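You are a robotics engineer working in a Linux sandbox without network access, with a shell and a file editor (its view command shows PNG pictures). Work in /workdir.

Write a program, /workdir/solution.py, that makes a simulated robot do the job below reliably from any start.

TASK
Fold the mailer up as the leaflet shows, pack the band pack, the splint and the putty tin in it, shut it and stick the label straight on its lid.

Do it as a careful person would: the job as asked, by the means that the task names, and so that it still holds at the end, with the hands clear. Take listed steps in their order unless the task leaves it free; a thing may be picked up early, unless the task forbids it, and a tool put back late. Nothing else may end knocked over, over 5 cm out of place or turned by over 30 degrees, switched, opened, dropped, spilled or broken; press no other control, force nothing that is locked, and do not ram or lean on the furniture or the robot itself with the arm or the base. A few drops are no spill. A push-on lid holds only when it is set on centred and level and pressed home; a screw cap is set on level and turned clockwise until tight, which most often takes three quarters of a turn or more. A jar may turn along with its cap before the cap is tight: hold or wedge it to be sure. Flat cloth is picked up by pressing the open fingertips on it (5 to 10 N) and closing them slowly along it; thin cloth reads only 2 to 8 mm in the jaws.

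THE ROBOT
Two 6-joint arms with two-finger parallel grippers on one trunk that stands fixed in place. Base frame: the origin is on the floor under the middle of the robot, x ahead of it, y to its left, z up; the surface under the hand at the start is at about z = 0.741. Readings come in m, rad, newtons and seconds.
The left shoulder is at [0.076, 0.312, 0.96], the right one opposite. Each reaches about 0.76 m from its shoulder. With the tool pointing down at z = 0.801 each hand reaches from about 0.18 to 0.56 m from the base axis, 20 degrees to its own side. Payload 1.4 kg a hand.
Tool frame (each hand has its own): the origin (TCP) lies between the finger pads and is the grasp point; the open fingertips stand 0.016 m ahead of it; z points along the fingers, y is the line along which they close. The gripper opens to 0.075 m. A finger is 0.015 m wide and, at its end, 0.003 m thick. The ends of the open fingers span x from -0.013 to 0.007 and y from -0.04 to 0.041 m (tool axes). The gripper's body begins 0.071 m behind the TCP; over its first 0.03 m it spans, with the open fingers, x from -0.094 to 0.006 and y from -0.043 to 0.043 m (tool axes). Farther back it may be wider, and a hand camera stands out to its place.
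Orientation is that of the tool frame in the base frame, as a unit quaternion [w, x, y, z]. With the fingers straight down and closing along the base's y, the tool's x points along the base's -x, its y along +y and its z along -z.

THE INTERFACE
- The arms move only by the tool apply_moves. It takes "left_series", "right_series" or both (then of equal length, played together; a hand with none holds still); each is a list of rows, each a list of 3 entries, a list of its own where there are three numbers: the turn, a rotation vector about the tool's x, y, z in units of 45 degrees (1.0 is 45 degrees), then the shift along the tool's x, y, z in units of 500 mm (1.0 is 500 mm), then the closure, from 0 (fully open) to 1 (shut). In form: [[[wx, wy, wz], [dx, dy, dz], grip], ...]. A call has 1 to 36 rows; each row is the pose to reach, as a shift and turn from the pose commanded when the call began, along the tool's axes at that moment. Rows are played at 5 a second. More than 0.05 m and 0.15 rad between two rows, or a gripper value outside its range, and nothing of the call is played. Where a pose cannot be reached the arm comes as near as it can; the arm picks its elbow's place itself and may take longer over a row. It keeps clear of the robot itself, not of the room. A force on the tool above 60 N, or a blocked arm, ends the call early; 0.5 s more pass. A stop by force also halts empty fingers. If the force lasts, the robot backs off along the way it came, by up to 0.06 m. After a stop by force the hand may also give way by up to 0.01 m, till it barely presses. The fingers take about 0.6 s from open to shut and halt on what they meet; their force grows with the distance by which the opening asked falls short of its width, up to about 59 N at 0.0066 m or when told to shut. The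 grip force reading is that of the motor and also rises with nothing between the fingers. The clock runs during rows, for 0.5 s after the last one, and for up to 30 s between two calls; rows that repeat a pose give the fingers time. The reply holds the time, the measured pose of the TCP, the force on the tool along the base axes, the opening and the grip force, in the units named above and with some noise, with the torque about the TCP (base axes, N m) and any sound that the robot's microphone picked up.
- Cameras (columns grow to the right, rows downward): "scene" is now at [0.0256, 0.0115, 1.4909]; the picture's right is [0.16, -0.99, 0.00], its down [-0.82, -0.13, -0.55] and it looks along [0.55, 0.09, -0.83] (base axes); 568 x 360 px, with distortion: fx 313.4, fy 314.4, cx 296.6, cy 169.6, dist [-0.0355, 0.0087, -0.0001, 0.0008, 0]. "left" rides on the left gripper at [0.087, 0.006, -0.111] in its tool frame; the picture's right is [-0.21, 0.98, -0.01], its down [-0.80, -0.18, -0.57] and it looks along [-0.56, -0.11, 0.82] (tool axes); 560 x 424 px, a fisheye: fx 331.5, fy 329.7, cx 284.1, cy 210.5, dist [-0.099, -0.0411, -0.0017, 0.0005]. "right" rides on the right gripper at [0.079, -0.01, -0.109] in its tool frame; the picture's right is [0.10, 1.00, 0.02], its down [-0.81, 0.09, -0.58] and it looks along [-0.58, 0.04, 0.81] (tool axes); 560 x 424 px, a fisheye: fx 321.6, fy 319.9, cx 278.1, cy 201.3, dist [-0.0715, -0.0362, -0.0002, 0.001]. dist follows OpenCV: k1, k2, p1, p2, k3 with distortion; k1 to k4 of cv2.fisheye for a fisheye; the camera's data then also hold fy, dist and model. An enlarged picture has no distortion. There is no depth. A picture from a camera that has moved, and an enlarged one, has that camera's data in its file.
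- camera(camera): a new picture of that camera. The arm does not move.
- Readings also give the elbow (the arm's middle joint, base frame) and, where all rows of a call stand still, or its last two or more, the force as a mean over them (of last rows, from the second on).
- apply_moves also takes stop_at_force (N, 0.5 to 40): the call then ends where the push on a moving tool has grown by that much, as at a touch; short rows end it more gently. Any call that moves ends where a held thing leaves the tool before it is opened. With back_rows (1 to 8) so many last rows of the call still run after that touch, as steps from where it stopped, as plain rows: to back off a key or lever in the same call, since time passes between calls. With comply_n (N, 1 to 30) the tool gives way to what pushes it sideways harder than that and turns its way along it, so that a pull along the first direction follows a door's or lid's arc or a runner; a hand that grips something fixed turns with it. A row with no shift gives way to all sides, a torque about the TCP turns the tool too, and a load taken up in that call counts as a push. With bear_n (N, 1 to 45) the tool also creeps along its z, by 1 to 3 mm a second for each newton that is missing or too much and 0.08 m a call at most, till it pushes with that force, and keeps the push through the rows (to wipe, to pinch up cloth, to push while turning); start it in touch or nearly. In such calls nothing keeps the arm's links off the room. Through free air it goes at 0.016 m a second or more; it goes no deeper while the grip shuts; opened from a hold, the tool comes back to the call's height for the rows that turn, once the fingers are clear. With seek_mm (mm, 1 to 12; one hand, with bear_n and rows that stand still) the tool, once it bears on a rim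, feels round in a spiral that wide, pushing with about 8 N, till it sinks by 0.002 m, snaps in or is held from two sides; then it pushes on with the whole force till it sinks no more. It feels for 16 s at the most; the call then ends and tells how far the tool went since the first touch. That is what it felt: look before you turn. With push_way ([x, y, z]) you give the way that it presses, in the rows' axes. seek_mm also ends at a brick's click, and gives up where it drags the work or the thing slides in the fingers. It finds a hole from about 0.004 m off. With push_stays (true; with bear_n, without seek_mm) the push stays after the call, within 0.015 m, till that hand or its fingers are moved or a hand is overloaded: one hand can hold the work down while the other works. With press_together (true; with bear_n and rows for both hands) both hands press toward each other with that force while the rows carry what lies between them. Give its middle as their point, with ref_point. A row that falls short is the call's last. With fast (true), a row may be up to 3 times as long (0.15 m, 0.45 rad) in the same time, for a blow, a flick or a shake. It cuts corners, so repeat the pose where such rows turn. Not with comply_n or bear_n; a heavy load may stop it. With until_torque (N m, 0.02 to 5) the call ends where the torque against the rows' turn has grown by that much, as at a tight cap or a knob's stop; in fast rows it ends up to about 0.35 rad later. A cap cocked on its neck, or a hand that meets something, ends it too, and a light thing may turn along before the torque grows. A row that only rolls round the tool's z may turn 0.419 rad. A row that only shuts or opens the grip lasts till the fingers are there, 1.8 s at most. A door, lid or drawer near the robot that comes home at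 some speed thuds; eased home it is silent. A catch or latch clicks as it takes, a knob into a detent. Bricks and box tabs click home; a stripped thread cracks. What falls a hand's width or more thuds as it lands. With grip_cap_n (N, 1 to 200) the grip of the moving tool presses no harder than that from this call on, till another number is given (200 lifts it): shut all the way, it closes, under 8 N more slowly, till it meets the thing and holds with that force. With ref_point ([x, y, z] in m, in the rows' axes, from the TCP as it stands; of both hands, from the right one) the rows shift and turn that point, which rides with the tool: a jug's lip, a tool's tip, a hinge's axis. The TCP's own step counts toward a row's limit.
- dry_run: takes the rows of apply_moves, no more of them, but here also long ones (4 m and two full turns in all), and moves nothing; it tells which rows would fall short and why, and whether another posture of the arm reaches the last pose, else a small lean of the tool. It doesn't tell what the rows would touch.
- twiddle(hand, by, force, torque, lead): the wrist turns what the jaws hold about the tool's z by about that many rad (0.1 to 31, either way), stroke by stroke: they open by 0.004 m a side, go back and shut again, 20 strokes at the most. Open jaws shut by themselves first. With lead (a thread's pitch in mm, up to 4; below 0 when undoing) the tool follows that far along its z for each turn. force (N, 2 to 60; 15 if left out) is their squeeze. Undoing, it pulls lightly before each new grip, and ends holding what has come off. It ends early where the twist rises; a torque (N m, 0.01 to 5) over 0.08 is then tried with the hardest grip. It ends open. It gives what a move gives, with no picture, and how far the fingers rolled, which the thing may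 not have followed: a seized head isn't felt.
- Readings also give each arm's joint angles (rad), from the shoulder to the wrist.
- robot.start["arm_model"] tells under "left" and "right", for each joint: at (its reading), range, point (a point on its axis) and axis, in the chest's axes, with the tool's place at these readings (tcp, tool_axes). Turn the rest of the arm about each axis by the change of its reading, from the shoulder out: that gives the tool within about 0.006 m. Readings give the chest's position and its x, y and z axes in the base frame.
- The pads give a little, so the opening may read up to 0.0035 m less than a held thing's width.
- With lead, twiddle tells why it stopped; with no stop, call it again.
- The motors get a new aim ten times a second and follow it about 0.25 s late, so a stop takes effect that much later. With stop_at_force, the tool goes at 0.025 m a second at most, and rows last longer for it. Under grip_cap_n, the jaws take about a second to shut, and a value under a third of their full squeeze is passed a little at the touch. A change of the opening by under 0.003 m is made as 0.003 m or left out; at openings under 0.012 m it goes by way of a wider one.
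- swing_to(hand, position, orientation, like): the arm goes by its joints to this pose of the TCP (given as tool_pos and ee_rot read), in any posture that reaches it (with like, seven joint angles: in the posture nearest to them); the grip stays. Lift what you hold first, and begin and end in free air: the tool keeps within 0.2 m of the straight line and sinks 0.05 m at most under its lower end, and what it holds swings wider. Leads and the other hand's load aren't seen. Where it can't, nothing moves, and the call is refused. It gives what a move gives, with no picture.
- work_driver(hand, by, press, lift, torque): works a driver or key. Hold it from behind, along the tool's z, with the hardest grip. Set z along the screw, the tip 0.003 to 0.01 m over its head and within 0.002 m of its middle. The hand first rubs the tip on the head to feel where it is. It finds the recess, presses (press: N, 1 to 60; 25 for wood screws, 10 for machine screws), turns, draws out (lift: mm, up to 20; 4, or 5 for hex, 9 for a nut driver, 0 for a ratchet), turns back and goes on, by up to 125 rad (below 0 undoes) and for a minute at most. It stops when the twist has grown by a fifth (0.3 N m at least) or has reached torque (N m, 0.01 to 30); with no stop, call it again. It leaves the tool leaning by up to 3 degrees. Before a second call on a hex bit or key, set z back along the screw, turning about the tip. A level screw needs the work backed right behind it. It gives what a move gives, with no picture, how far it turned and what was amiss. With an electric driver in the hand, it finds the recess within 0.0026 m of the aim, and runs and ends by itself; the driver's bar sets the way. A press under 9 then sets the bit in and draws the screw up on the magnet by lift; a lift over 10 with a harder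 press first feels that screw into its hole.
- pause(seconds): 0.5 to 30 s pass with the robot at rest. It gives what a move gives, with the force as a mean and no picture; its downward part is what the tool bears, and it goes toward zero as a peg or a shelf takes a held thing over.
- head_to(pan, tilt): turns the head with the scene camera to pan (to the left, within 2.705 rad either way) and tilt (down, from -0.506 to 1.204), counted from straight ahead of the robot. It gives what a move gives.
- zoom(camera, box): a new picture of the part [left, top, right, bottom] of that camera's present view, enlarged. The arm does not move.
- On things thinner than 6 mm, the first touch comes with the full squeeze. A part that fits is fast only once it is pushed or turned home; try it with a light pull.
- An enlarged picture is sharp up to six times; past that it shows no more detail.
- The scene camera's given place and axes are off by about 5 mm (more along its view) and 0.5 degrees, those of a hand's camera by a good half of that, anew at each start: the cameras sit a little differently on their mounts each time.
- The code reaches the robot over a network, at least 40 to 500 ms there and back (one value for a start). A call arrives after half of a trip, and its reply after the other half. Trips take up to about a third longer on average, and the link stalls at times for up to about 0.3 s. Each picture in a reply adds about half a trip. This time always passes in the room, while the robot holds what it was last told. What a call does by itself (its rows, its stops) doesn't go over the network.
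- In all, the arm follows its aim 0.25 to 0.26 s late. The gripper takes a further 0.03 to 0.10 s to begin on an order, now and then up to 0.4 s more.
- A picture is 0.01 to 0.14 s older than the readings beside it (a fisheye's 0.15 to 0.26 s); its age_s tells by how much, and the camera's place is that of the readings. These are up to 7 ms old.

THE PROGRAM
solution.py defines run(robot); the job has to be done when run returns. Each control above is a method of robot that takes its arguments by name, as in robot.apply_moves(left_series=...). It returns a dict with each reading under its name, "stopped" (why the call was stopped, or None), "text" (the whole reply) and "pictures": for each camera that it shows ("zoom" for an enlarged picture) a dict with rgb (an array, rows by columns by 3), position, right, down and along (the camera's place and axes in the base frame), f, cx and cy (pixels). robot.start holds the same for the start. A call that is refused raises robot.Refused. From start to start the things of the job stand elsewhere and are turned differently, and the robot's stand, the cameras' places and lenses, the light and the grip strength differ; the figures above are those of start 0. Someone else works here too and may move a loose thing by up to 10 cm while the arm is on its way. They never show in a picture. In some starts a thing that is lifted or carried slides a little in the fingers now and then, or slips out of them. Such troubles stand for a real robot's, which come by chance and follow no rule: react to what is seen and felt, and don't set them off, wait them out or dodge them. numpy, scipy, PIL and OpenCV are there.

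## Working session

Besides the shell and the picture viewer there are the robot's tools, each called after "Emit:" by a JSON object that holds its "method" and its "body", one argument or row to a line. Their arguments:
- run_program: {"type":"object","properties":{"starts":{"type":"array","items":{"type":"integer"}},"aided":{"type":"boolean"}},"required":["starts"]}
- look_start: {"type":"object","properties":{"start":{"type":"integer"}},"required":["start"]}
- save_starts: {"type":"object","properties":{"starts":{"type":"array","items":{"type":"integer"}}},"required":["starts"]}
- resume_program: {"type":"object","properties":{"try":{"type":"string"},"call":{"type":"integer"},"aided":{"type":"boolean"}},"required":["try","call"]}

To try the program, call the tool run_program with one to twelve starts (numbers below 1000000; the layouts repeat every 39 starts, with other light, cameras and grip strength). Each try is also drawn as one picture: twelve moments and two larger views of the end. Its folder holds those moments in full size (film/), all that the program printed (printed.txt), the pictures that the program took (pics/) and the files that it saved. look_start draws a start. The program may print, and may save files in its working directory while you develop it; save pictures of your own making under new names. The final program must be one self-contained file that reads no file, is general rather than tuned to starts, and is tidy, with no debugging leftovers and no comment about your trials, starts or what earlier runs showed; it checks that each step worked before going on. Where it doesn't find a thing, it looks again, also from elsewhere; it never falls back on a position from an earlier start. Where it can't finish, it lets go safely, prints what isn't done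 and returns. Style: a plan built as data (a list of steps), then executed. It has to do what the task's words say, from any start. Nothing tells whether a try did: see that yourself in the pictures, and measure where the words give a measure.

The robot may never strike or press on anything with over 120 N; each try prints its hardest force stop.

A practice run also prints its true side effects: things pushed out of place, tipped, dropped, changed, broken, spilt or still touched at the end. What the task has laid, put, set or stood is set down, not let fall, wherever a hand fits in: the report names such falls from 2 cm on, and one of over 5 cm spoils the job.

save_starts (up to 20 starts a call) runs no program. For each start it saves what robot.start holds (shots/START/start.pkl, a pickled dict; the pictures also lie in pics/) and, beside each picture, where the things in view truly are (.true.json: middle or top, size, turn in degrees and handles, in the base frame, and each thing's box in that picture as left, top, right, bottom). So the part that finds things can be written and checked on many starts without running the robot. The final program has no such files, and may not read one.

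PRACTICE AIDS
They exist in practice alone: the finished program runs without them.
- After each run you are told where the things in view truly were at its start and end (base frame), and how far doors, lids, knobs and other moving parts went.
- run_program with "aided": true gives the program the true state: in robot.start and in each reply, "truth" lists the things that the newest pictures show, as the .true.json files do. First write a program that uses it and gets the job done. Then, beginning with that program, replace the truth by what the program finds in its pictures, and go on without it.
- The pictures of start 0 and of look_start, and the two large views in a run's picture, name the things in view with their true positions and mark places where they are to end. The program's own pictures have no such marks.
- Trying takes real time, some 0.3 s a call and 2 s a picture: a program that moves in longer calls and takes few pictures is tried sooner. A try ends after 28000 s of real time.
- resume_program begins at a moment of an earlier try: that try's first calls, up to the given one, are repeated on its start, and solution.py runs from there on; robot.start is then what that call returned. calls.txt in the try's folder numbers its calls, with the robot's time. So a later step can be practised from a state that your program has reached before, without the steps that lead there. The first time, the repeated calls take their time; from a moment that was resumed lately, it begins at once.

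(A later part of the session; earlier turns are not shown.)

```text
truly, at the end (base frame, m): mailer middle [0.403, 0.042, 0.742], turned -92.0 degrees; putty tin middle [0.413, 0.038, 0.754], turned 100.0 degrees; label middle [0.402, 0.024, 0.805], turned -92.0 degrees; mailer left wall top middle [0.407, 0.142, 0.806], turned to 79.6 degrees (shut 90.0, open 0.0); mailer left front ear middle [0.372, 0.144, 0.773], turned to 89.6 degrees (shut 90.0, open 0.0); mailer left outer wall middle [0.407, 0.146, 0.774], turned to 89.7 degrees (shut 90.0, open 0.0); mailer left inner wall middle [0.407, 0.139, 0.775], turned to 99.6 degrees (shut 90.0, open 0.0); mailer left lid wing middle [0.407, 0.135, 0.779], turned to 89.1 degrees (shut 90.0, open 0.0); mailer right wall top middle [0.399, -0.058, 0.806], turned to 80.5 degrees (shut 90.0, open 0.0)
truly, parts that move: mailer right front ear turns from 90 (shut) to 0 (open) degrees: -0 at the start, -24.2 to 149.9 on the way, 89.5 at the end; mailer right outer wall turns from 90 (shut) to 0 (open) degrees: 0 at the start, -2.4 to 91.3 on the way, 89.6 at the end; mailer right wall top turns from 90 (shut) to 0 (open) degrees: 0 at the start, -0.1 to 80.5 on the way, 80.5 at the end; mailer right inner wall turns from 90 (shut) to 0 (open) degrees: 0 at the start, 0 to 109.8 on the way, 98.8 at the end; mailer left outer wall turns from 90 (shut) to 0 (open) degrees: 0 at the start, 0 to 91.5 on the way, 89.7 at the end; mailer left wall top turns from 90 (shut) to 0 (open) degrees: 0 at the start, 0 to 79.8 on the way, 79.6 at the end; mailer left back ear turns from 90 (shut) to 0 (open) degrees: 0 at the start, -27.9 to 141.3 on the way, 89.6 at the end; mailer left front ear turns from 90 (shut) to 0 (open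) degrees: -0 at the start, -24.2 to 146.8 on the way, 89.6 at the end

start 323: the program ran to its end; ended at 1521 s after 731 calls; force stops 0; side effects: none; picture: runs/154_start323/film.png
truly, at the start (base frame, m): mailer middle [0.41, -0.058, 0.745], turned -108.0 degrees; band pack middle [0.538, 0.242, 0.753], turned -97.0 degrees; mailer inside top [0.414, -0.06, 0.747], turned -108.0 degrees; splint middle [0.329, 0.233, 0.753], turned 97.0 degrees; putty tin middle [0.356, -0.394, 0.753], turned 56.0 degrees; label middle [0.609, -0.357, 0.819], turned -66.0 degrees; mailer right outer wall middle [0.369, -0.187, 0.745], turned to 0.0 degrees (shut 90.0, open 0.0); mailer right wall top middle [0.359, -0.22, 0.745], turned to 0.0 degrees (shut 90.0, open 0.0); mailer right inner wall middle [0.348, -0.253, 0.745], turned to 0.0 degrees (shut 90.0, open 0.0); mailer right front ear middle [0.284, -0.152, 0.745], turned to -0.0 degrees (shut 90.0, open 0.0); mailer front wall middle [0.322, -0.03, 0.745], turned to 0.0 degrees (shut 90.0, open 0.0); mailer right back ear middle [0.459, -0.208, 0.745], turned to 0.0 degrees (shut 90.0, open 0.0); mailer left front ear middle [0.362, 0.091, 0.745], turned to -0.0 degrees (shut 90.0, open 0.0); mailer back wall middle [0.499, -0.087, 0.745], turned to -0.0 degrees (shut 90.0, open 0.0); mailer left outer wall middle [0.451, 0.07, 0.745], turned to 0.0 degrees (shut 90.0, open 0.0); mailer right lid wing middle [0.552, -0.225, 0.745], turned to 0.0 degrees (shut 90.0, open 0.0)
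truly, at the end (base frame, m): mailer middle [0.402, 0.049, 0.745], turned -90.0 degrees; splint middle [0.407, 0.105, 0.756], turned 180.0 degrees; label middle [0.412, 0.022, 0.818], turned -98.0 degrees; mailer left wall top middle [0.402, 0.149, 0.809], turned to 79.9 degrees (shut 90.0, open 0.0); mailer left lid wing middle [0.398, 0.141, 0.795], turned to 89.0 degrees (shut 90.0, open 0.0); mailer left outer wall middle [0.402, 0.152, 0.777], turned to 89.6 degrees (shut 90.0, open 0.0); mailer left inner wall middle [0.402, 0.145, 0.778], turned to 99.4 degrees (shut 90.0, open 0.0); label feeder middle [0.55, -0.228, 0.781], turned -91.0 degrees
truly, parts that move: mailer right outer wall turns from 90 (shut) to 0 (open) degrees: 0 at the start, -0.1 to 93.7 on the way, 89.6 at the end; mailer right wall top turns from 90 (shut) to 0 (open) degrees: 0 at the start, 0 to 80.7 on the way, 80.7 at the end; mailer right inner wall turns from 90 (shut) to 0 (open) degrees: 0 at the start, 0 to 108.4 on the way, 98.6 at the end; mailer right front ear turns from 90 (shut) to 0 (open) degrees: -0 at the start, -17.6 to 144.9 on the way, 89.5 at the end; mailer front wall turns from 90 (shut) to 0 (open) degrees: 0 at the start, 0 to 144.5 on the way, 89.2 at the end; mailer right back ear turns from 90 (shut) to 0 (open) degrees: 0 at the start, -25.2 to 146.3 on the way, 89.6 at the end; mailer left front ear turns from 90 (shut) to 0 (open) degrees: -0 at the start, -17.6 to 147.2 on the way, 89.6 at the end; mailer back wall turns from 90 (shut) to 0 (open) degrees: -0 at the start, -0.5 to 143.7 on the way, 91.1 at the end

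start 324: the program ran to its end; ended at 1501 s after 576 calls; force stops 0; side effects: none; picture: runs/154_start324/film.png
truly, at the start (base frame, m): mailer middle [0.45, 0.119, 0.736], turned -84.0 degrees; band pack middle [0.473, -0.23, 0.743], turned -16.0 degrees; mailer inside top [0.454, 0.119, 0.737], turned -84.0 degrees; splint middle [0.573, 0.466, 0.744], turned 74.0 degrees; putty tin middle [0.482, 0.424, 0.743], turned 27.0 degrees; label middle [0.66, -0.149, 0.809], turned -109.0 degrees; mailer left inner wall middle [0.429, 0.322, 0.736], turned to 0.0 degrees (shut 90.0, open 0.0); mailer left wall top middle [0.432, 0.288, 0.736], turned to 0.0 degrees (shut 90.0, open 0.0); mailer left front ear middle [0.346, 0.236, 0.736], turned to -0.0 degrees (shut 90.0, open 0.0); mailer right inner wall middle [0.472, -0.084, 0.736], turned to 0.0 degrees (shut 90.0, open 0.0); mailer left outer wall middle [0.436, 0.253, 0.736], turned to 0.0 degrees (shut 90.0, open 0.0)
truly, at the end (base frame, m): mailer middle [0.415, 0.07, 0.736], turned -86.0 degrees; putty tin middle [0.422, 0.069, 0.746], turned 31.0 degrees; label middle [0.418, 0.057, 0.798], turned -89.0 degrees; mailer left wall top middle [0.408, 0.17, 0.799], turned to 79.9 degrees (shut 90.0, open 0.0); mailer left front ear middle [0.374, 0.168, 0.766], turned to 89.5 degrees (shut 90.0, open 0.0); mailer left outer wall middle [0.408, 0.173, 0.767], turned to 89.6 degrees (shut 90.0, open 0.0); mailer left inner wall middle [0.408, 0.166, 0.769], turned to 99.3 degrees (shut 90.0, open 0.0); mailer left lid wing middle [0.409, 0.162, 0.773], turned to 89.1 degrees (shut 90.0, open 0.0); mailer lid middle [0.415, 0.07, 0.796], turned to 91.1 degrees (shut 90.0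, open 0.0)
truly, parts that move: mailer left inner wall turns from 90 (shut) to 0 (open) degrees: 0 at the start, 0 to 111.2 on the way, 99.3 at the end; mailer left wall top turns from 90 (shut) to 0 (open) degrees: 0 at the start, 0 to 87.4 on the way, 79.9 at the end; mailer left front ear turns from 90 (shut) to 0 (open) degrees: -0 at the start, -53.1 to 145.4 on the way, 89.5 at the end; mailer right inner wall turns from 90 (shut) to 0 (open) degrees: 0 at the start, 0 to 110.7 on the way, 99.4 at the end; mailer left outer wall turns from 90 (shut) to 0 (open) degrees: 0 at the start, -0.1 to 90.6 on the way, 89.6 at the end; mailer left back ear turns from 90 (shut) to 0 (open) degrees: 0 at the start, -42.3 to 142.1 on the way, 89.6 at the end; mailer front wall turns from 90 (shut) to 0 (open) degrees: 0 at the start, 0 to 154.7 on the way, 89.3 at the end; mailer back wall turns from 90 (shut) to 0 (open) degrees: -0 at the start, -0.3 to 151.3 on the way, 91.1 at the end

start 326: the program ran to its end; ended at 1617 s after 622 calls; force stops 0; side effects: none; picture: runs/154_start326/film.png
truly, at the start (base frame, m): mailer middle [0.358, 0.046, 0.742], turned -103.0 degrees; band pack middle [0.435, -0.244, 0.75], turned 64.0 degrees; mailer inside top [0.362, 0.045, 0.744], turned -103.0 degrees; splint middle [0.556, 0.255, 0.75], turned 156.0 degrees; putty tin middle [0.235, 0.328, 0.751], turned -56.0 degrees; label middle [0.555, -0.246, 0.816], turned -101.0 degrees; mailer left front ear middle [0.297, 0.191, 0.742], turned to -0.0 degrees (shut 90.0, open 0.0); mailer front wall middle [0.268, 0.067, 0.742], turned to 0.0 degrees (shut 90.0, open 0.0); mailer left outer wall middle [0.388, 0.178, 0.742], turned to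 0.0 degrees (shut 90.0, open 0.0); mailer left wall top middle [0.396, 0.212, 0.742], turned to 0.0 degrees (shut 90.0, open 0.0); mailer left inner wall middle [0.404, 0.245, 0.742], turned to 0.0 degrees (shut 90.0, open 0.0); mailer left back ear middle [0.476, 0.15, 0.742], turned to 0.0 degrees (shut 90.0, open 0.0); mailer back wall middle [0.449, 0.025, 0.742], turned to -0.0 degrees (shut 90.0, open 0.0); mailer right front ear middle [0.24, -0.057, 0.742], turned to -0.0 degrees (shut 90.0, open 0.0); mailer right outer wall middle [0.327, -0.085, 0.742], turned to 0.0 degrees (shut 90.0, open 0.0); mailer right wall top middle [0.32, -0.119, 0.742], turned to 0.0 degrees (shut 90.0, open 0.0)
truly, at the end (base frame, m): mailer middle [0.382, 0.032, 0.742], turned -90.0 degrees; putty tin middle [0.389, 0.031, 0.754], turned -159.0 degrees; label middle [0.381, 0.014, 0.805], turned -90.0 degrees; mailer left wall top middle [0.383, 0.132, 0.806], turned to 79.8 degrees (shut 90.0, open 0.0); mailer left front ear middle [0.349, 0.132, 0.773], turned to 89.6 degrees (shut 90.0, open 0.0); mailer left outer wall middle [0.383, 0.135, 0.774], turned to 89.6 degrees (shut 90.0, open 0.0); mailer left inner wall middle [0.383, 0.128, 0.776], turned to 99.4 degrees (shut 90.0, open 0.0); mailer left lid wing middle [0.383, 0.123, 0.78], turned to 91.6 degrees (shut 90.0, open 0.0); label feeder middle [0.59, -0.254, 0.778], turned -99.0 degrees; mailer right wall top middle [0.382, -0.068, 0.806], turned to 79.5 degrees (shut 90.0, open 0.0)
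truly, parts that move: mailer left front ear turns from 90 (shut) to 0 (open) degrees: -0 at the start, -54.2 to 146.6 on the way, 89.6 at the end; mailer front wall turns from 90 (shut) to 0 (open) degrees: 0 at the start, 0 to 155 on the way, 89.3 at the end; mailer left outer wall turns from 90 (shut) to 0 (open) degrees: 0 at the start, -0.1 to 90.7 on the way, 89.6 at the end; mailer left wall top turns from 90 (shut) to 0 (open) degrees: 0 at the start, 0 to 90.6 on the way, 79.8 at the end; mailer left inner wall turns from 90 (shut) to 0 (open) degrees: 0 at the start, 0 to 110.6 on the way, 99.4 at the end; mailer left back ear turns from 90 (shut) to 0 (open) degrees: 0 at the start, -24.3 to 144.8 on the way, 89.6 at the end; mailer back wall turns from 90 (shut) to 0 (open) degrees: -0 at the start, -1.9 to 152.8 on the way, 91.1 at the end; mailer right front ear turns from 90 (shut) to 0 (open) degrees: -0 at the start, -54.2 to 150.6 on the way, 89.6 at the end

start 327: the program ran to its end; ended at 62 s after 118 calls; force stops 0; side effects: none; picture: runs/154_start327/film.png
truly, at the start (base frame, m): mailer middle [0.323, 0.014, 0.736], turned -93.0 degrees; band pack middle [0.309, -0.443, 0.743], turned 134.0 degrees; mailer inside top [0.327, 0.014, 0.737], turned -93.0 degrees; splint middle [0.568, 0.254, 0.743], turned -26.0 degrees; putty tin middle [0.444, 0.223, 0.743], turned 19.0 degrees; label middle [0.553, -0.284, 0.809], turned -55.0 degrees; mailer right inner wall middle [0.312, -0.19, 0.736], turned to 0.0 degrees (shut 90.0, open 0.0); mailer right wall top middle [0.314, -0.155, 0.736], turned to 0.0 degrees (shut 90.0, open 0.0); mailer right outer wall middle [0.316, -0.121, 0.736], turned to 0.0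 degrees (shut 90.0, open 0.0); mailer right back ear middle [0.408, -0.118, 0.736], turned to 0.0 degrees (shut 90.0, open 0.0); mailer left outer wall middle [0.33, 0.149, 0.736], turned to 0.0 degrees (shut 90.0, open 0.0); mailer left wall top middle [0.332, 0.184, 0.736], turned to 0.0 degrees (shut 90.0, open 0.0); mailer left front ear middle [0.238, 0.146, 0.736], turned to -0.0 degrees (shut 90.0, open 0.0); mailer right front ear middle [0.225, -0.108, 0.736], turned to -0.0 degrees (shut 90.0, open 0.0); mailer left back ear middle [0.421, 0.137, 0.736], turned to 0.0 degrees (shut 90.0, open 0.0); mailer front wall middle [0.23, 0.019, 0.736], turned to 0.0 degrees (shut 90.0, open 0.0)
truly, at the end (base frame, m): mailer middle [0.323, 0.014, 0.736], turned -93.0 degrees; band pack middle [0.309, -0.443, 0.743], turned 134.0 degrees; mailer inside top [0.327, 0.014, 0.737], turned -93.0 degrees; splint middle [0.568, 0.254, 0.743], turned -26.0 degrees; putty tin middle [0.444, 0.223, 0.743], turned 19.0 degrees; label middle [0.553, -0.284, 0.809], turned -55.0 degrees; mailer left inner wall middle [0.334, 0.218, 0.736], turned to 0.0 degrees (shut 90.0, open 0.0); mailer right inner wall middle [0.312, -0.19, 0.736], turned to 0.0 degrees (shut 90.0, open 0.0); mailer left wall top middle [0.332, 0.184, 0.736], turned to 0.0 degrees (shut 90.0, open 0.0); mailer right wall top middle [0.314, -0.155, 0.736], turned to 0.0 degrees (shut 90.0, open 0.0); mailer left front ear middle [0.238, 0.146, 0.736], turned to -0.0 degrees (shut 90.0, open 0.0); mailer left outer wall middle [0.33, 0.149, 0.736], turned to 0.0 degrees (shut 90.0, open 0.0); mailer right outer wall middle [0.316, -0.121, 0.736], turned to 0.0 degrees (shut 90.0, open 0.0); mailer right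 front ear middle [0.225, -0.108, 0.736], turned to -0.0 degrees (shut 90.0, open 0.0); label feeder middle [0.584, -0.262, 0.772], turned -55.0 degrees; mailer left back ear middle [0.421, 0.137, 0.736], turned to 0.0 degrees (shut 90.0, open 0.0)
truly, parts that move: mailer right inner wall turns from 90 (shut) to 0 (open) degrees: 0 at the start, 0 to 0 on the way, 0 at the end; mailer right wall top turns from 90 (shut) to 0 (open) degrees: 0 at the start, 0 to 0 on the way, 0 at the end; mailer right outer wall turns from 90 (shut) to 0 (open) degrees: 0 at the start, 0 to 0 on the way, 0 at the end; mailer right back ear turns from 90 (shut) to 0 (open) degrees: 0 at the start, 0 to 0 on the way, 0 at the end; mailer left outer wall turns from 90 (shut) to 0 (open) degrees: 0 at the start, 0 to 0 on the way, 0 at the end; mailer left wall top turns from 90 (shut) to 0 (open) degrees: 0 at the start, 0 to 0 on the way, 0 at the end; mailer left front ear turns from 90 (shut) to 0 (open) degrees: -0 at the start, -0 to -0 on the way, -0 at the end; mailer right front ear turns from 90 (shut) to 0 (open) degrees: -0 at the start, -0 to -0 on the way, -0 at the end

start 328: the program ran to its end; ended at 1095 s after 452 calls; force stops 0; side effects: none; picture: runs/154_start328/film.png
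truly, at the start (base frame, m): mailer middle [0.389, -0.086, 0.738], turned -90.0 degrees; band pack middle [0.492, 0.205, 0.745], turned 34.0 degrees; mailer inside top [0.393, -0.086, 0.739], turned -90.0 degrees; splint middle [0.321, -0.378, 0.745], turned 49.0 degrees; putty tin middle [0.342, 0.283, 0.745], turned 126.0 degrees; label middle [0.514, -0.319, 0.811], turned -111.0 degrees; mailer right front ear middle [0.297, -0.214, 0.738], turned to -0.0 degrees (shut 90.0, open 0.0); mailer right outer wall middle [0.389, -0.221, 0.738], turned to 0.0 degrees (shut 90.0, open 0.0); mailer right wall top middle [0.389, -0.256, 0.738], turned to 0.0 degrees (shut 90.0, open 0.0); mailer right inner wall middle [0.389, -0.291, 0.738], turned to 0.0 degrees (shut 90.0, open 0.0); mailer front wall middle [0.296, -0.086, 0.738], turned to 0.0 degrees (shut 90.0, open 0.0); mailer right back ear middle [0.481, -0.214, 0.738], turned to 0.0 degrees (shut 90.0, open 0.0); mailer left front ear middle [0.297, 0.041, 0.738], turned to -0.0 degrees (shut 90.0, open 0.0); mailer back wall middle [0.482, -0.086, 0.738], turned to -0.0 degrees (shut 90.0, open 0.0); mailer left outer wall middle [0.389, 0.049, 0.738], turned to 0.0 degrees (shut 90.0, open 0.0); mailer left wall top middle [0.389, 0.083, 0.738], turned to 0.0 degrees (shut 90.0, open 0.0)
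truly, at the end (base frame, m): mailer middle [0.391, 0.02, 0.738], turned -91.0 degrees; band pack middle [0.319, 0.543, 0.745], turned 0.0 degrees; mailer inside top [0.395, 0.02, 0.739], turned -91.0 degrees; splint middle [0.321, -0.378, 0.745], turned 49.0 degrees; putty tin middle [0.393, 0.424, 0.745], turned 128.0 degrees; label middle [0.514, -0.319, 0.811], turned -111.0 degrees; mailer left wall top middle [0.393, 0.163, 0.791], turned to 37.7 degrees (shut 90.0, open 0.0); mailer right inner wall middle [0.388, -0.145, 0.813], turned to 4.4 degrees (shut 90.0, open 0.0); label feeder middle [0.548, -0.333, 0.774], turned -111.0 degrees; mailer left lid wing middle [0.443, 0.13, 0.862], turned to 39.8 degrees (shut 90.0, open 0.0); mailer left inner wall middle [0.393, 0.133, 0.801], turned to 77.4 degrees (shut 90.0, open 0.0); mailer left outer wall middle [0.393, 0.144, 0.763], turned to 51.1 degrees (shut 90.0, open 0.0); mailer right wall top middle [0.388, -0.133, 0.781], turned to 27.0 degrees (shut 90.0, open 0.0); mailer left front ear middle [0.357, 0.123, 0.769], turned to 85.1 degrees (shut 90.0, open 0.0); mailer right lid wing middle [0.456, -0.096, 0.862], turned to -3.8 degrees (shut 90.0, open 0.0); mailer left back ear middle [0.428, 0.122, 0.769], turned to 85.3 degrees (shut 90.0, open 0.0)
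truly, parts that move: mailer right front ear turns from 90 (shut) to 0 (open) degrees: -0 at the start, -37.5 to 144.2 on the way, 82.9 at the end; mailer right outer wall turns from 90 (shut) to 0 (open) degrees: 0 at the start, -2.6 to 90.4 on the way, 38.8 at the end; mailer right wall top turns from 90 (shut) to 0 (open) degrees: 0 at the start, 0 to 50.4 on the way, 27 at the end; mailer right inner wall turns from 90 (shut) to 0 (open) degrees: 0 at the start, 0 to 15.4 on the way, 4.4 at the end; mailer front wall turns from 90 (shut) to 0 (open) degrees: 0 at the start, 0 to 150.6 on the way, 87.6 at the end; mailer right back ear turns from 90 (shut) to 0 (open) degrees: 0 at the start, -46.1 to 144.5 on the way, 83.4 at the end; mailer left front ear turns from 90 (shut) to 0 (open) degrees: -0 at the start, -37.5 to 148 on the way, 85.1 at the end; mailer back wall turns from 90 (shut) to 0 (open) degrees: -0 at the start, -1.5 to 152.5 on the way, 88 at the end

start 329: the program ran to its end; ended at 1030 s after 399 calls; force stops 0; side effects: none; picture: runs/154_start329/film.png
truly, at the start (base frame, m): mailer middle [0.421, -0.007, 0.745], turned -99.0 degrees; band pack middle [0.514, -0.39, 0.752], turned 62.0 degrees; mailer inside top [0.425, -0.008, 0.746], turned -99.0 degrees; splint middle [0.333, 0.254, 0.753], turned 40.0 degrees; putty tin middle [0.465, 0.385, 0.753], turned 88.0 degrees; label middle [0.66, -0.263, 0.818], turned -116.0 degrees; mailer left front ear middle [0.351, 0.134, 0.745], turned to -0.0 degrees (shut 90.0, open 0.0); mailer front wall middle [0.329, 0.008, 0.745], turned to 0.0 degrees (shut 90.0, open 0.0); mailer left outer wall middle [0.443, 0.126, 0.745], turned to 0.0 degrees (shut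 90.0, open 0.0); mailer left wall top middle [0.449, 0.161, 0.745], turned to 0.0 degrees (shut 90.0, open 0.0); mailer left inner wall middle [0.454, 0.194, 0.745], turned to 0.0 degrees (shut 90.0, open 0.0); mailer left back ear middle [0.532, 0.104, 0.745], turned to 0.0 degrees (shut 90.0, open 0.0); mailer right front ear middle [0.31, -0.118, 0.745], turned to -0.0 degrees (shut 90.0, open 0.0); mailer back wall middle [0.513, -0.022, 0.745], turned to -0.0 degrees (shut 90.0, open 0.0); mailer right outer wall middle [0.399, -0.14, 0.745], turned to 0.0 degrees (shut 90.0, open 0.0); mailer right inner wall middle [0.387, -0.208, 0.745], turned to 0.0 degrees (shut 90.0, open 0.0)
truly, at the end (base frame, m): mailer middle [0.395, 0.036, 0.745], turned -92.0 degrees; band pack middle [0.514, -0.39, 0.752], turned 62.0 degrees; mailer inside top [0.399, 0.036, 0.746], turned -92.0 degrees; splint middle [0.368, 0.495, 0.753], turned -1.0 degrees; putty tin middle [0.465, 0.385, 0.753], turned 88.0 degrees; label middle [0.66, -0.263, 0.818], turned -116.0 degrees; mailer left wall top middle [0.4, 0.178, 0.798], turned to 39.9 degrees (shut 90.0, open 0.0); mailer left inner wall middle [0.399, 0.149, 0.813], turned to 66.2 degrees (shut 90.0, open 0.0); mailer left lid wing middle [0.468, 0.149, 0.868], turned to 1.0 degrees (shut 90.0, open 0.0); mailer left outer wall middle [0.399, 0.159, 0.77], turned to 51.6 degrees (shut 90.0, open 0.0); mailer right inner wall middle [0.39, -0.126, 0.823], turned to 1.4 degrees (shut 90.0, open 0.0); mailer left front ear middle [0.365, 0.138, 0.775], turned to 87.6 degrees (shut 90.0, open 0.0); mailer right wall top middle [0.39, -0.116, 0.79], turned to 29.6 degrees (shut 90.0, open 0.0); mailer left back ear middle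 [0.435, 0.138, 0.777], turned to 83.6 degrees (shut 90.0, open 0.0); mailer right lid wing middle [0.461, -0.082, 0.868], turned to 0.0 degrees (shut 90.0, open 0.0); mailer right outer wall middle [0.391, -0.091, 0.766], turned to 41.5 degrees (shut 90.0, open 0.0)
truly, parts that move: mailer left front ear turns from 90 (shut) to 0 (open) degrees: -0 at the start, -46.4 to 147.3 on the way, 87.6 at the end; mailer front wall turns from 90 (shut) to 0 (open) degrees: 0 at the start, 0 to 152.8 on the way, 90.7 at the end; mailer left outer wall turns from 90 (shut) to 0 (open) degrees: 0 at the start, -2.6 to 90.4 on the way, 51.6 at the end; mailer left wall top turns from 90 (shut) to 0 (open) degrees: 0 at the start, -0.1 to 70.5 on the way, 39.9 at the end; mailer left inner wall turns from 90 (shut) to 0 (open) degrees: 0 at the start, 0 to 111.7 on the way, 66.2 at the end; mailer left back ear turns from 90 (shut) to 0 (open) degrees: 0 at the start, -42.1 to 143.4 on the way, 83.6 at the end; mailer right front ear turns from 90 (shut) to 0 (open) degrees: -0 at the start, -46.4 to 145.6 on the way, 86.9 at the end; mailer back wall turns from 90 (shut) to 0 (open) degrees: -0 at the start, -0.6 to 151.4 on the way, 85.7 at the end

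start 331: the program ran to its end; ended at 995 s after 386 calls; force stops 0; side effects: none; picture: runs/154_start331/film.png
truly, at the start (base frame, m): mailer middle [0.377, -0.01, 0.736], turned -115.0 degrees; band pack middle [0.332, 0.357, 0.743], turned -116.0 degrees; mailer inside top [0.381, -0.012, 0.737], turned -115.0 degrees; splint middle [0.232, -0.329, 0.743], turned 60.0 degrees; putty tin middle [0.226, 0.34, 0.743], turned -111.0 degrees; label middle [0.539, -0.277, 0.809], turned -121.0 degrees; mailer left front ear middle [0.347, 0.144, 0.736], turned to -0.0 degrees (shut 90.0, open 0.0); mailer front wall middle [0.293, 0.029, 0.736], turned to 0.0 degrees (shut 90.0, open 0.0); mailer left outer wall middle [0.434, 0.113, 0.736], turned to 0.0 degrees (shut 90.0, open 0.0); mailer left wall top middle [0.448, 0.145, 0.736], turned to 0.0 degrees (shut 90.0, open 0.0); mailer right wall top middle [0.307, -0.164, 0.736], turned to 0.0 degrees (shut 90.0, open 0.0); mailer right outer wall middle [0.321, -0.133, 0.736], turned to 0.0 degrees (shut 90.0, open 0.0); mailer left inner wall middle [0.462, 0.176, 0.736], turned to 0.0 degrees (shut 90.0, open 0.0); mailer right inner wall middle [0.292, -0.195, 0.736], turned to 0.0 degrees (shut 90.0, open 0.0); mailer right front ear middle [0.241, -0.088, 0.736], turned to -0.0 degrees (shut 90.0, open 0.0); mailer right back ear middle [0.408, -0.164, 0.736], turned to 0.0 degrees (shut 90.0, open 0.0)
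truly, at the end (base frame, m): mailer middle [0.414, 0.028, 0.736], turned -95.0 degrees; band pack middle [0.332, 0.357, 0.743], turned -116.0 degrees; mailer inside top [0.418, 0.028, 0.737], turned -95.0 degrees; splint middle [0.232, -0.329, 0.743], turned 60.0 degrees; putty tin middle [0.226, 0.34, 0.743], turned -111.0 degrees; label middle [0.539, -0.277, 0.809], turned -121.0 degrees; mailer left inner wall middle [0.426, 0.176, 0.821], turned to 4.6 degrees (shut 90.0, open 0.0); mailer right inner wall middle [0.401, -0.137, 0.811], turned to 1.4 degrees (shut 90.0, open 0.0); mailer left wall top middle [0.425, 0.172, 0.787], turned to 29.1 degrees (shut 90.0, open 0.0); mailer left lid wing middle [0.471, 0.139, 0.858], turned to -0.9 degrees (shut 90.0, open 0.0); label feeder middle [0.57, -0.296, 0.772], turned -121.0 degrees; mailer right wall top middle [0.402, -0.124, 0.78], turned to 26.3 degrees (shut 90.0, open 0.0); mailer left front ear middle [0.386, 0.134, 0.768], turned to 83.4 degrees (shut 90.0, open 0.0); mailer left outer wall middle [0.424, 0.151, 0.76], turned to 49.7 degrees (shut 90.0, open 0.0); mailer right lid wing middle [0.452, -0.091, 0.858], turned to 0.0 degrees (shut 90.0, open 0.0); mailer left back ear middle [0.457, 0.127, 0.766], turned to 86.0 degrees (shut 90.0, open 0.0)
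truly, parts that move: mailer left front ear turns from 90 (shut) to 0 (open) degrees: -0 at the start, -16.3 to 145.7 on the way, 83.4 at the end; mailer front wall turns from 90 (shut) to 0 (open) degrees: 0 at the start, 0 to 143.8 on the way, 85.9 at the end; mailer left outer wall turns from 90 (shut) to 0 (open) degrees: 0 at the start, -2.7 to 91.2 on the way, 49.7 at the end; mailer left wall top turns from 90 (shut) to 0 (open) degrees: 0 at the start, 0 to 53.5 on the way, 29.1 at the end; mailer right wall top turns from 90 (shut) to 0 (open) degrees: 0 at the start, 0 to 49.2 on the way, 26.3 at the end; mailer right outer wall turns from 90 (shut) to 0 (open) degrees: 0 at the start, 0 to 92.4 on the way, 40.3 at the end; mailer left inner wall turns from 90 (shut) to 0 (open) degrees: 0 at the start, 0 to 15.5 on the way, 4.6 at the end; mailer right inner wall turns from 90 (shut) to 0 (open) degrees: 0 at the start, 0 to 12 on the way, 1.4 at the end

start 333: the program ran to its end; ended at 1368 s after 580 calls; force stops 0; side effects: none; picture: runs/154_start333/film.png
truly, at the start (base frame, m): mailer middle [0.401, 0.052, 0.75], turned -112.0 degrees; band pack middle [0.499, -0.321, 0.758], turned -150.0 degrees; mailer inside top [0.405, 0.05, 0.752], turned -112.0 degrees; splint middle [0.383, 0.369, 0.757], turned 93.0 degrees; putty tin middle [0.596, 0.262, 0.759], turned -143.0 degrees; label middle [0.689, -0.256, 0.824], turned -72.0 degrees; mailer right inner wall middle [0.325, -0.138, 0.75], turned to 0.0 degrees (shut 90.0, open 0.0); mailer right wall top middle [0.338, -0.106, 0.75], turned to 0.0 degrees (shut 90.0, open 0.0); mailer right outer wall middle [0.351, -0.073, 0.75], turned to 0.0 degrees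 (shut 90.0, open 0.0); mailer right front ear middle [0.269, -0.032, 0.75], turned to -0.0 degrees (shut 90.0, open 0.0); mailer right back ear middle [0.439, -0.101, 0.75], turned to 0.0 degrees (shut 90.0, open 0.0); mailer right lid wing middle [0.53, -0.125, 0.75], turned to 0.0 degrees (shut 90.0, open 0.0); mailer front wall middle [0.315, 0.086, 0.75], turned to 0.0 degrees (shut 90.0, open 0.0); mailer back wall middle [0.488, 0.017, 0.75], turned to -0.0 degrees (shut 90.0, open 0.0); mailer lid middle [0.572, -0.017, 0.75], turned to -0.0 degrees (shut 90.0, open 0.0); mailer left front ear middle [0.364, 0.204, 0.75], turned to -0.0 degrees (shut 90.0, open 0.0)
truly, at the end (base frame, m): mailer middle [0.391, 0.007, 0.75], turned -92.0 degrees; putty tin middle [0.399, 0.004, 0.762], turned -143.0 degrees; label middle [0.389, -0.011, 0.813], turned -92.0 degrees; mailer left wall top middle [0.396, 0.108, 0.814], turned to 78.8 degrees (shut 90.0, open 0.0); mailer left front ear middle [0.361, 0.109, 0.781], turned to 89.6 degrees (shut 90.0, open 0.0); mailer left outer wall middle [0.396, 0.111, 0.782], turned to 89.7 degrees (shut 90.0, open 0.0); mailer right wall top middle [0.387, -0.093, 0.814], turned to 84.3 degrees (shut 90.0, open 0.0); mailer left inner wall middle [0.395, 0.104, 0.784], turned to 100.4 degrees (shut 90.0, open 0.0); mailer left lid wing middle [0.396, 0.1, 0.788], turned to 89.1 degrees (shut 90.0, open 0.0); mailer right front ear middle [0.353, -0.091, 0.781], turned to 89.5 degrees (shut 90.0, open 0.0); mailer right outer wall middle [0.387, -0.096, 0.782], turned to 89.6 degrees (shut 90.0, open 0.0); mailer right inner wall middle [0.387, -0.089, 0.783], turned to 95.0 degrees (shut 90.0, open 0.0); mailer right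 lid wing middle [0.388, -0.083, 0.788], turned to 93.3 degrees (shut 90.0, open 0.0)
truly, parts that move: mailer right inner wall turns from 90 (shut) to 0 (open) degrees: 0 at the start, 0 to 98.2 on the way, 95 at the end; mailer right wall top turns from 90 (shut) to 0 (open) degrees: 0 at the start, 0 to 99.1 on the way, 84.3 at the end; mailer right outer wall turns from 90 (shut) to 0 (open) degrees: 0 at the start, -0.1 to 91.9 on the way, 89.6 at the end; mailer right front ear turns from 90 (shut) to 0 (open) degrees: -0 at the start, -46 to 146.1 on the way, 89.5 at the end; mailer right back ear turns from 90 (shut) to 0 (open) degrees: 0 at the start, -29.6 to 141.9 on the way, 89.5 at the end; mailer right lid wing turns from 90 (shut) to 0 (open) degrees: 0 at the start, 0 to 159.2 on the way, 93.3 at the end; mailer front wall turns from 90 (shut) to 0 (open) degrees: 0 at the start, 0 to 152.7 on the way, 89.2 at the end; mailer back wall turns from 90 (shut) to 0 (open) degrees: -0 at the start, -0.3 to 147.9 on the way, 91.2 at the end
```

```bash
cd /workdir; python3 tools/sum.py 'runs/154_*'
```

```text
154_start313 Not done: stand the front wall up; turn in t END [1314s #535] real 1761 cpu 304
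    stand front wall up#204 x2 | lock left side#371 x1  left hand has no room at stop 7 of its stroke @lock_side>plan>plan_stroke. | AGAIN turn in left front ear#391 x1 ddd there is no place for the mailer where the hands have room @bring_to>best_place. | AGAIN stand front wall up#441 x3 ddddd left hand has no reach at stop 0 of its stroke @raise_front>plan>plan_stroke.
154_start316 Not done: stick the label on END [1477s #715] real 2227 cpu 118
    crease front wall#106 x1  putty tin is not between the fingers @set_aside>carry>feel. | lift front wall#139 x2 | AGAIN fold tuck flap#609 x1 | stick label on#634 x4  label is not to be seen @stick_label>find_label>search.
154_start320 Done. END [1444s #634] real 2108 cpu 112
    fold right wing#554 x2
154_start321 Done. END [1325s #587] real 1958 cpu 106
    
154_start323 Not done: stick the label on; see that the l END [1519s #731] real 2266 cpu 125
    lift front wall#125 x2 | press lid home#602 x3 | stick label on#620 x4  mailer is not to be seen @is_labelled>find_mailer>search.
154_start324 Done. END [1499s #576] real 2154 cpu 103
    
154_start326 Done. END [1615s #620] real 2267 cpu 107
    pack putty tin#463 x2  a hand was stopped in its stroke @.
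154_start327 Not done: find the things; gauge the left ha END [61s #118] real 86 cpu 5
    find things#0 x5  splint is not to be seen @survey>find_item>search.
154_start328 Not done: lock the left side; lock the right END [1072s #452] real 1405 cpu 106
    lock left side#364 x7  left hand has no room at stop 0 of its stroke @lock_side>plan>plan_stroke. / there is no place for the mailer where the hands have room @bring_to>best_place.
154_start329 Not done: lock the left side; lock the right END [879s #399] real 1433 cpu 224
    lock left side#344 x7  there is no place for the mailer where the hands have room @bring_to>best_place.
154_start331 Not done: lock the left side; lock the right END [952s #386] real 1254 cpu 119
    AGAIN lift front wall#196 x1 | lock left side#348 x7  there is no place for the mailer where the hands have room @bring_to>best_place. / left hand has no room at stop 10 of its stroke @lock_side>plan>plan_stroke.
154_start333 Done. END [1367s #580] real 2040 cpu 108
    AGAIN fold tuck flap#524 x1
```

```bash
cd /workdir && sed -n '/^def side_rolling/,$p' src/fold.py | grep -v '^$' | head -150; grep -n "^def " src/fold.py | tr '\n' ' '
```

```text
def side_rolling(hand, y, angles):
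    """Stops that roll the inner wall over with one finger, while the other bears up the outer wall."""
    s, outer, inner = SIDE[hand], f"{hand} outer", f"{hand} inner"
    now = np.minimum([angles[outer], rolled(angles, hand)], (84, 135))
    def stop(raised, rolled, off=0):
        then = {**side_angles(hand, raised, rolled), "back": 93}
        places = folded(then)
        high, radius = np.interp(rolled, (100, 150), (48, 26)), np.interp(raised + rolled, (110, 190, 240), (36, 48, 46))
        point = apply(places[inner], np.array([s * (173.1 + radius), y, -off]) * MM) / MM
        span = point - apply(places[outer], np.array([s * (103.2 + high), y, 0]) * MM) / MM
        turns, costs = leaning(s * EX, min(50, math.atan2(span[2], -s * span[0]) / DEG), (0,))
        share = np.clip((raised - now[0]) / (88 - now[0]), 0, 1)
        return touch(point, -places[inner][:3, 2], lambda _: costs, -s * EX, turns, angles=then, speed=0.04,
                     closure=closure_for(min(66, np.linalg.norm(span) + off)), without=side_panels(hand),
                     force=-share * np.array([s * np.interp(rolled, (100, 150), (1.2, 2.6)), 0,
                                              np.interp(raised + rolled, (110, 180), (0, 3.2))]))
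    upright = 88, np.clip(now[1], 100, 140)
    way = [*np.linspace(now, upright, 4), *np.linspace(upright, (89, 150), 4)[1:]]
    return [stop(*now, 20)] + [stop(*pair) for pair in way]
def side_seating(hand, *stations):
    """Stops with the jaws astride the rolled wall, so far down that the palm can press on its ridge."""
    s, turns = SIDE[hand], axes((0.04 * SIDE[hand], 0.71, -0.7), (0.03 * SIDE[hand], -1, -1))[None]
    return [touch((s * x, y, z), -s * EX, None, -s * EX, turns, angles={**side_angles(hand, 90, 180), "back": 92}, speed=0.05,
                  closure=closure_for(opening), without=side_panels(hand) + ("tuck",), force=(s * push, 0.15 * press, -press),
                  at=PALM if press > 5 else TIP) for x, y, z, opening, push, press in stations]
def side_raising(hand, angles, lean):
    outer, roll = angles[f"{hand} outer"], rolled(angles, hand)
    way = [(outer, roll), *np.linspace((outer + 10, roll + 10), (86, roll + 25), 5), (88, 70)]
    back = np.linspace((88, 60), (46, 36), 4)
    return rearing(f"{hand} inner", (SIDE[hand] * 233.7, 0), SIDE[hand] * EX,
                   *([side_angles(hand, *pair) for pair in part] for part in (way, back)), lean, 75, 28)
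# ---------------------------------------------------------------- steps that fold
def bend_over(bench, stroke, dwell=8):
    """Plays a stroke, staying a while before its last five stops, so that the crease takes the bend."""
    bench.play(stroke[:-5])
    bench.settle(stroke[:-5])
    bench.rig.wait(dwell)
    bench.play(stroke[-5:])
    bench.angles.update(stroke.stops[-1].angles)
def handle_of(bench):
    return "front" if bench.angles["front"] > 45 else max(BACK_EARS, key=bench.angles.get)
def begin_at_ear(bench, ears, stops_for):
    """Pins the back wall down and begins the best stroke that either hand can make at one of these ears."""
    found = []
    for ear, hand in product(ears, HANDS):
        beside = apply(bench.mailer, np.array([side_of(ear) * 172, 87, 0]) * MM)
        spots = [(-side_of(ear) * x, 90) for x in (40, 60, 80)]
        if bench.inland(beside) > 0.01 and distances(*bench.things.values())[cells(beside)] > 0.03:
            with contextlib.suppress(Trouble):
                stroke = bench.plan(hand, *stops_for(ear))
                bench.pinning(spots, stroke, press=25)
                found.append((stroke.cost + (hand not in ear), spots, stroke))
    if not found:
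        raise Trouble("no hand can get at an ear")
    _, spots, stroke = min(found, key=lambda entry: entry[0])
    bench.hold(spots, stroke, press=25)
    return bench.begin(stroke)
def prise_ear(bench, attempt):
    stroke = begin_at_ear(bench, BACK_EARS, lambda ear: [ear_prising(ear, 7 + attempt % 3)])
    bench.angles[stroke.stops[0].without[0]] = 18
    bench.play(stroke[:-2])
    bench.rig.wait(2)
    bench.play(stroke[-2:])
def raise_ear(bench, attempt):
    ear = max(BACK_EARS, key=bench.angles.get)
    way, back = ([{ear: angle} for angle in np.linspace(*part)] for part in ((bench.angles[ear], 72, 5), (66, 40, 4)))
    choices = [rearing(ear, (side_of(ear) * 157, 87), side_of(ear) * EX, way, back, lean, 57, 17) for lean in LEANS]
    bend_over(bench, begin_at_ear(bench, [ear], lambda _: choices), 3)
def crease_wall(bench, attempt, wall, spots):
    """Gives a flat wall its first bend by the mailer's handle, so that a finger can get under it."""
    handle = handle_of(bench)
    hand = OTHER[wall.split()[0]] if handle == "front" else handle.split()[0]
    stroke = bench.plan(hand, tipping(hand, handle, wall, bench.angles))
    bench.hold([(-SIDE[hand] * x, y) for x, y in spots], stroke, press=20)
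    with bench.pinch(stroke) as rest:
        bench.angles[wall] = 12
        bench.play(rest[:-5])
        bench.rig.wait(4)
        bench.play(rest[-5:])
def raise_front(bench, attempt, over):
    stroke = bench.plan("left", *(front_turning(-32, bench.angles["front"], over + 5 * bool(attempt), lean) for lean in LEANS))
    bench.hold([(x, 25) for x in (20, 40, 60, 120)], stroke, press=27)
    bend_over(bench, bench.begin(stroke))
def lift_back(bench, attempt):
    ear = max(BACK_EARS, key=bench.angles.get)
    hand = ear.split()[0]
    stroke = bench.plan(hand, back_lifting(ear, bench.angles))
    bench.hold([(-SIDE[hand] * x, y) for x, y in ((198, -15), (210, -30))], stroke)
    with bench.pinch(stroke) as rest:
        bench.angles.update({ear: 1, "back": 48, **side_angles(OTHER[hand], 1, 10)})
        for part in (rest[:4], rest[4:8]):
            bench.play(part)
            bench.rig.wait(5)
        bench.play(rest[8:])
def raise_back(bench, attempt):
    stroke = bench.plan("left", back_pressing("left", bench.angles["back"], 161 + 5 * bool(attempt)))
    bench.hold([(135, -15), (150, -15)], stroke, press=27)
    bend_over(bench, bench.begin(stroke))
def fold_ear(bench, attempt, ear):
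    hand = ear.split()[0]
    stroke = bench.plan(hand, ear_turning(ear, bench.angles, 142))
    bench.hold([(-SIDE[hand] * x, 0) for x in (30, 55, 75)], stroke, press=14)
    bend_over(bench, bench.begin(stroke), 5)
def raise_side(bench, attempt, hand):
    stroke = bench.plan(hand, *(side_raising(hand, bench.angles, lean) for lean in LEANS))
    bench.hold([(-SIDE[hand] * x, 0) for x in (25, 45)], stroke, press=18)
    bend_over(bench, bench.begin(stroke), 5)
def stand_walls(bench):
    """Draws sagging front and back walls upright by their ears, which else stand too high for the side walls."""
    sagging = [wall for wall in ("front", "back") if bench.angles[wall] < 84.5 and "left side" not in bench.achieved]
    for wall in sagging:
        stroke = bench.plan("right", ear_pressing(f"right {wall} ear", bench.angles))
        bench.play(bench.begin(stroke)[:-2])
        bench.rig.wait(3)
        bench.play(stroke[-2:])
        bench.angles[wall] = 86
    if sagging:
        bench.step_back()
        find_mailer(bench)
def seat_side(bench, hand):
    """Nips the rolled wall flat, keeps it so with a light grip and presses on its ridge ever harder, till its tabs click."""
    rig = bench.rig
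    for presses in ((1, 10, 16, 20, 24, 28), (1, 18, 26, 32, 38)):
        for press, stop in zip(presses, side_seating(hand, *((100, 23, 17, 0, 0, press) for press in presses))):
            bench.play(Stroke(hand, [stop], bench.mailer @ stop.poses))
            for _ in range(5 if press == 1 else 0):
                for cap, seconds in ((200, 2), (5, 0.5)):
                    rig.grip(hand, 1, grip_cap_n=cap)
                    rig.wait(seconds)
                if bench.arms[hand].opening < 10 * MM:
                    break
            if "click" in rig.heard or bench.arms[hand].opening > 13 * MM:
                return
def clamp_front(bench, stroke):
    """Holds the tray down by its front wall, for the other hand's stroke."""
    hand, angles = OTHER[stroke.hand], bench.angles
    grasps = [astride("front", SIDE[hand] * x, -96, angles, [angles["front"]], 90 + SIDE[hand] * np.arange(0, 51, 10))
              for x in (0, 20, 40, 55, 68)]
    bench.clamp(hand, bench.holding_pose(hand, either(pinching(grasps)), [stroke], 18), 18)
def lock_side(bench, attempt, hand):
    stand_walls(bench)
    way_in = side_seating(hand, (89, 21, 20, 31, -1, 4), (95, 22, 18, 19, 1, 1), (100, 23, 18, 0, 2, 1))
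    way_out = side_seating(hand, (100, 23, 19, 9, 0, 0), (95, 23, 19, 18, 1, 0), (82, 20, 30, 44, 0, 0), (78, 12, 100, 70, 0, 0))
    stroke = bench.plan(hand, side_rolling(hand, 16, bench.angles) + way_in + way_out)
    if f"{OTHER[hand]} side" in bench.achieved:
        clamp_front(bench, stroke)
    else:
        bench.hold([(-SIDE[hand] * x, y) for x in (25, 45, 10) for y in (0, 25)], stroke, press=18)
    bench.rig.heard = ""
    try:
9:def side_of(panel): 13:def ear_prising(ear, push): 32:def by_handle(hand, handle, angles, opening=0, along=20): 46:def tipping(hand, handle, crease, angles): 53:def crease_push(panel, angles, radius, length=200): 58:def eased(stops): 64:def back_lifting(ear, angles): 77:def back_pressing(hand, now, over): 90:def leaning(out, lean, skews=(-12, 0, 12)): 99:def rearing(panel, edge, out, way, back, lean, length, depth): 123:def front_turning(x, now, over, lean): 128:def ear_turning(ear, angles, over): 143:def ear_pressing(ear, angles): 158:def side_panels(hand): 162:def side_angles(hand, outer, rolled): 168:def side_rolling(hand, y, angles): 191:def side_seating(hand, *stations): 199:def side_raising(hand, angles, lean): 209:def bend_over(bench, stroke, dwell=8): 218:def handle_of(bench): 222:def begin_at_ear(bench, ears, stops_for): 240:def prise_ear(bench, attempt): 248:def raise_ear(bench, attempt): 255:def crease_wall(bench, attempt, wall, spots): 268:def raise_front(bench, attempt, over): 274:def lift_back(bench, attempt): 287:def raise_back(bench, attempt): 293:def fold_ear(bench, attempt, ear): 300:def raise_side(bench, attempt, hand): 306:def stand_walls(bench): 320:def seat_side(bench, hand): 336:def clamp_front(bench, stroke): 344:def lock_side(bench, attempt, hand): 
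```

```bash
cd /workdir && for s in 313 328 329 331; do echo == $s; awk '/^STEP.*lock the left side \(0/{print last; p=1} /SEEN/{last=$0} p' runs/154_start$s/log.txt | grep -vE "ITEM" | sed -E 's/\[[0-9]+s\] //; s/ cpu [0-9]+//; s/  +/ /g; s/not at \[[-0-9 ]+\] [-0-9]+ //; s/ of its stroke//' | uniq -c | cut -c5-190 | head -14; done
```

```text
== 313
  1  SEEN [395 39 743] -91 err[2 -5] -0.5 c[95] 2s | F=80 B=72 Lfe=88(!84) Lbe=86 Lo=54 Li=24 Rfe=83 Rbe=84 Ro=52 Ri=32(!28)
  1 STEP [901s #371] lock the left side (0)
  1  MOVED mailer [-38 43 57] -49 
  1  SEEN [394 34 743] -145 err[39 -53] -3.1 c[74 75] 18s | F=78(!85) B=85 Lfe=5(!84) Lbe=66 Lo=36(!52) Li=29 Lw=109 Rfe=83 Rbe=-30 Ro=51 Ri=71(!28) Rw=9(!0)
  1 why: reach 8 of 30
  1  why z [-0 7 -5] x [-0 -5 -7] table/trunk 14 other 115 {'left wing': -1}
  1 PRINT Could not lock the left side: the left hand has no room at stop 7 @lock_side>plan>plan_stroke.
  1  SEEN [388 24 743] -140 err[33 -63] 1.6 c[76 76] 15s | F=78(!85) B=85 Lfe=5(!84) Lbe=80 Lo=36(!52) Li=23 Lw=109 Rfe=83 Rbe=-29 Ro=57 Ri=97(!28) Rw=13(!0)
  1 STEP [935s #391] turn in the left front ear (1)
  1  DRAG 6 to [395 40 743] -90, got to [395 40 743] -90
  1  SEEN [404 -114 743] -156 err[19 -72] -0.1 c[65 76] 13s | F=78(!85) B=90 lid=3 Lfe=-5 Lbe=79 Lo=9 Li=22 Lw=110 Rfe=83 Rbe=68(!84) Ro=60(!50) Ri=97(!28) Rw=10(!0)
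  1  MOVED band pack [-2 -21 0] -8 pinch>clamp>travel>follow
  1  MOVED band pack [0 -12 0] -4 pinch>clamp
  1  8/8 lag[1 0 -1]: l tip[-6 -189 39] z[-0 0 -9] F[-2 4 -0] o0 F=85 Ro=50 Rt=22 Ri=6 Rbe=84 Lfe=84 B=80 Lo=51
== 328
  1  SEEN [392 21 731] -91 err[2 1] -0.2 c[94] 2s | F=84 B=82 Lfe=87 Lbe=84 Lo=52 Li=35 Lw=13 Rfe=84 Rbe=85 Ro=52 Ri=38(!32) Rw=-4
  1 STEP [911s #364] lock the left side (0)
  1  SEEN [391 21 731] -91 err[1 1] -0.2 c[93] 3s | F=89 B=87 Lfe=88 Lbe=87 Lo=51 Li=32 Lw=13 Rfe=85 Rbe=85 Ro=42 Ri=26(!31) Rw=-5
  1  10/10 lag[-9 -6 -34]: l tip[-91 29 53] z[-0 7 -6] F[-8 -24 29] o36 r tip[29 17 0] z[-2 6 -7] F[-2 0 17] o0 B=70 Lfe=110 Li=108 Lt=11 Lo=91 Lbe=92 Lw=54
  1  SEEN [393 21 731] -91 err[2 1] -0.2 c[95] 2s | F=87 B=84 Lfe=88 Lbe=87(!83) Lo=53 Li=110 Lw=42 Rfe=84 Rbe=85 Ro=43 Ri=29 Rw=-6
  1 STEP [1047s #422] lock the left side (1)
  1  SEEN [393 21 731] -91 err[2 1] -0.2 c[95] 1s | F=88 B=88 Lfe=88 Lbe=87 Lo=52 Li=114 Lw=41 Rfe=85 Rbe=85 Ro=42 Ri=29 Rw=-5
  1 why: reach 9 of 30
  1  why z [5 7 -4] x [5 -6 -4] table/trunk 40 other 40 {'left wing': -2}
  1 PRINT Could not lock the left side: the left hand has no room at stop 0 @lock_side>plan>plan_stroke.
  1  SEEN [393 21 731] -91 err[2 1] -0.2 c[94] 0s | F=88 B=88 Lfe=89 Lbe=87 Lo=52 Li=115 Lw=40 Rfe=85 Rbe=85 Ro=41 Ri=29 Rw=-5
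  1 STEP [1072s #432] lock the left side (2)
  1  left hand has no room at stop 0 
  2  left hand has no room at stop 8 
== 329
  1  SEEN [395 39 743] -91 err[-0 3] 0.8 c[95] 2s | F=84 B=81 Lfe=84 Lbe=83 Lo=51 Li=32 Rfe=88 Rbe=84 Ro=51 Ri=36(!31)
  1 STEP [797s #344] lock the left side (0)
  1  SEEN [394 39 743] -91 err[-1 3] 0.9 c[94] 4s | F=92 B=86 Lfe=90 Lbe=85 Lo=49 Li=30 Rfe=90 Rbe=85 Ro=46(!42) Ri=28
  1  10/10 lag[2 2 -0]: l tip[-102 21 18] z[-0 6 -6] F[-3 -5 6] o9 r tip[51 -9 -1] z[-2 5 -8] F[-2 0 18] o0 Li=112 Lt=68 Lo=90
  1  >> right hand out of reach, approached as far as the arm can: row 3 (row 3: the arm would meet the robot's body; short by 0.003 m and 0.017 rad) 
  1  SEEN [394 39 743] -91 err[-1 3] 0.7 c[95] 3s | F=91 B=85 Lfe=90 Lbe=85 Lo=53 Li=105 Rfe=88 Rbe=84 Ro=43 Ri=28
  1 STEP [879s #375] lock the left side (1)
 30  right hand has no room at stop 0 hold
  1 PRINT Could not lock the left side: there is no place for the mailer where the hands have room @bring_to>best_place.
  1  SEEN [394 39 743] -91 err[-1 3] 0.8 c[96] 0s | F=91 B=85 Lfe=90 Lbe=85 Lo=53 Li=105 Rfe=88 Rbe=84 Ro=45 Ri=29
  1 STEP [879s #379] lock the left side (2)
 30  right hand has no room at stop 0 hold
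  1 PRINT Could not lock the left side: there is no place for the mailer where the hands have room @bring_to>best_place.
  1  SEEN [394 39 743] -91 err[-1 3] 0.7 c[95] 2s | F=91 B=85 Lfe=90 Lbe=85 Lo=54 Li=105 Rfe=88 Rbe=84 Ro=42 Ri=29
== 331
  1  SEEN [412 21 735] -95 err[-2 -6] -0.2 c[89] 3s | F=82 B=78 lid=17 Lfe=84 Lbe=85 Lo=52 Li=37 Rfe=84 Rbe=83 Ro=51 Ri=34(!28)
  1 STEP [916s #348] lock the left side (0)
  1  SEEN [411 22 735] -95 err[-3 -6] 0.1 c[92] 4s | F=86 B=89 lid=15 Lfe=85 Lbe=87 Lo=51 Li=32 Rfe=85 Rbe=86 Ro=44 Ri=23(!28)
  1 why: reach 1 of 1
  1  why z [-0 6 -6] x [-0 -6 -6] table/trunk 34 other 97 {'lid': 0, 'left wing': -1}
  1 PRINT Could not lock the left side: the left hand has no room at stop 10 @lock_side>plan>plan_stroke.
  1  SEEN [411 22 735] -95 err[-3 -6] 0.2 c[93] 2s | F=86 B=88 lid=15 Lfe=86 Lbe=88 Lo=53 Li=33 Rfe=85 Rbe=86 Ro=43 Ri=23(!28)
  1 STEP [952s #362] lock the left side (1)
 30  left hand has no room at stop 10 
  1 PRINT Could not lock the left side: there is no place for the mailer where the hands have room @bring_to>best_place.
  1  SEEN [411 22 735] -95 err[-3 -6] 0.2 c[93] 3s | F=86 B=88 lid=16 Lfe=86 Lbe=88 Lo=54(!50) Li=31 Rfe=85 Rbe=87 Ro=44 Ri=24
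  1 STEP [952s #366] lock the left side (2)
 30  left hand has no room at stop 8 
  1 PRINT Could not lock the left side: there is no place for the mailer where the hands have room @bring_to>best_place.
```

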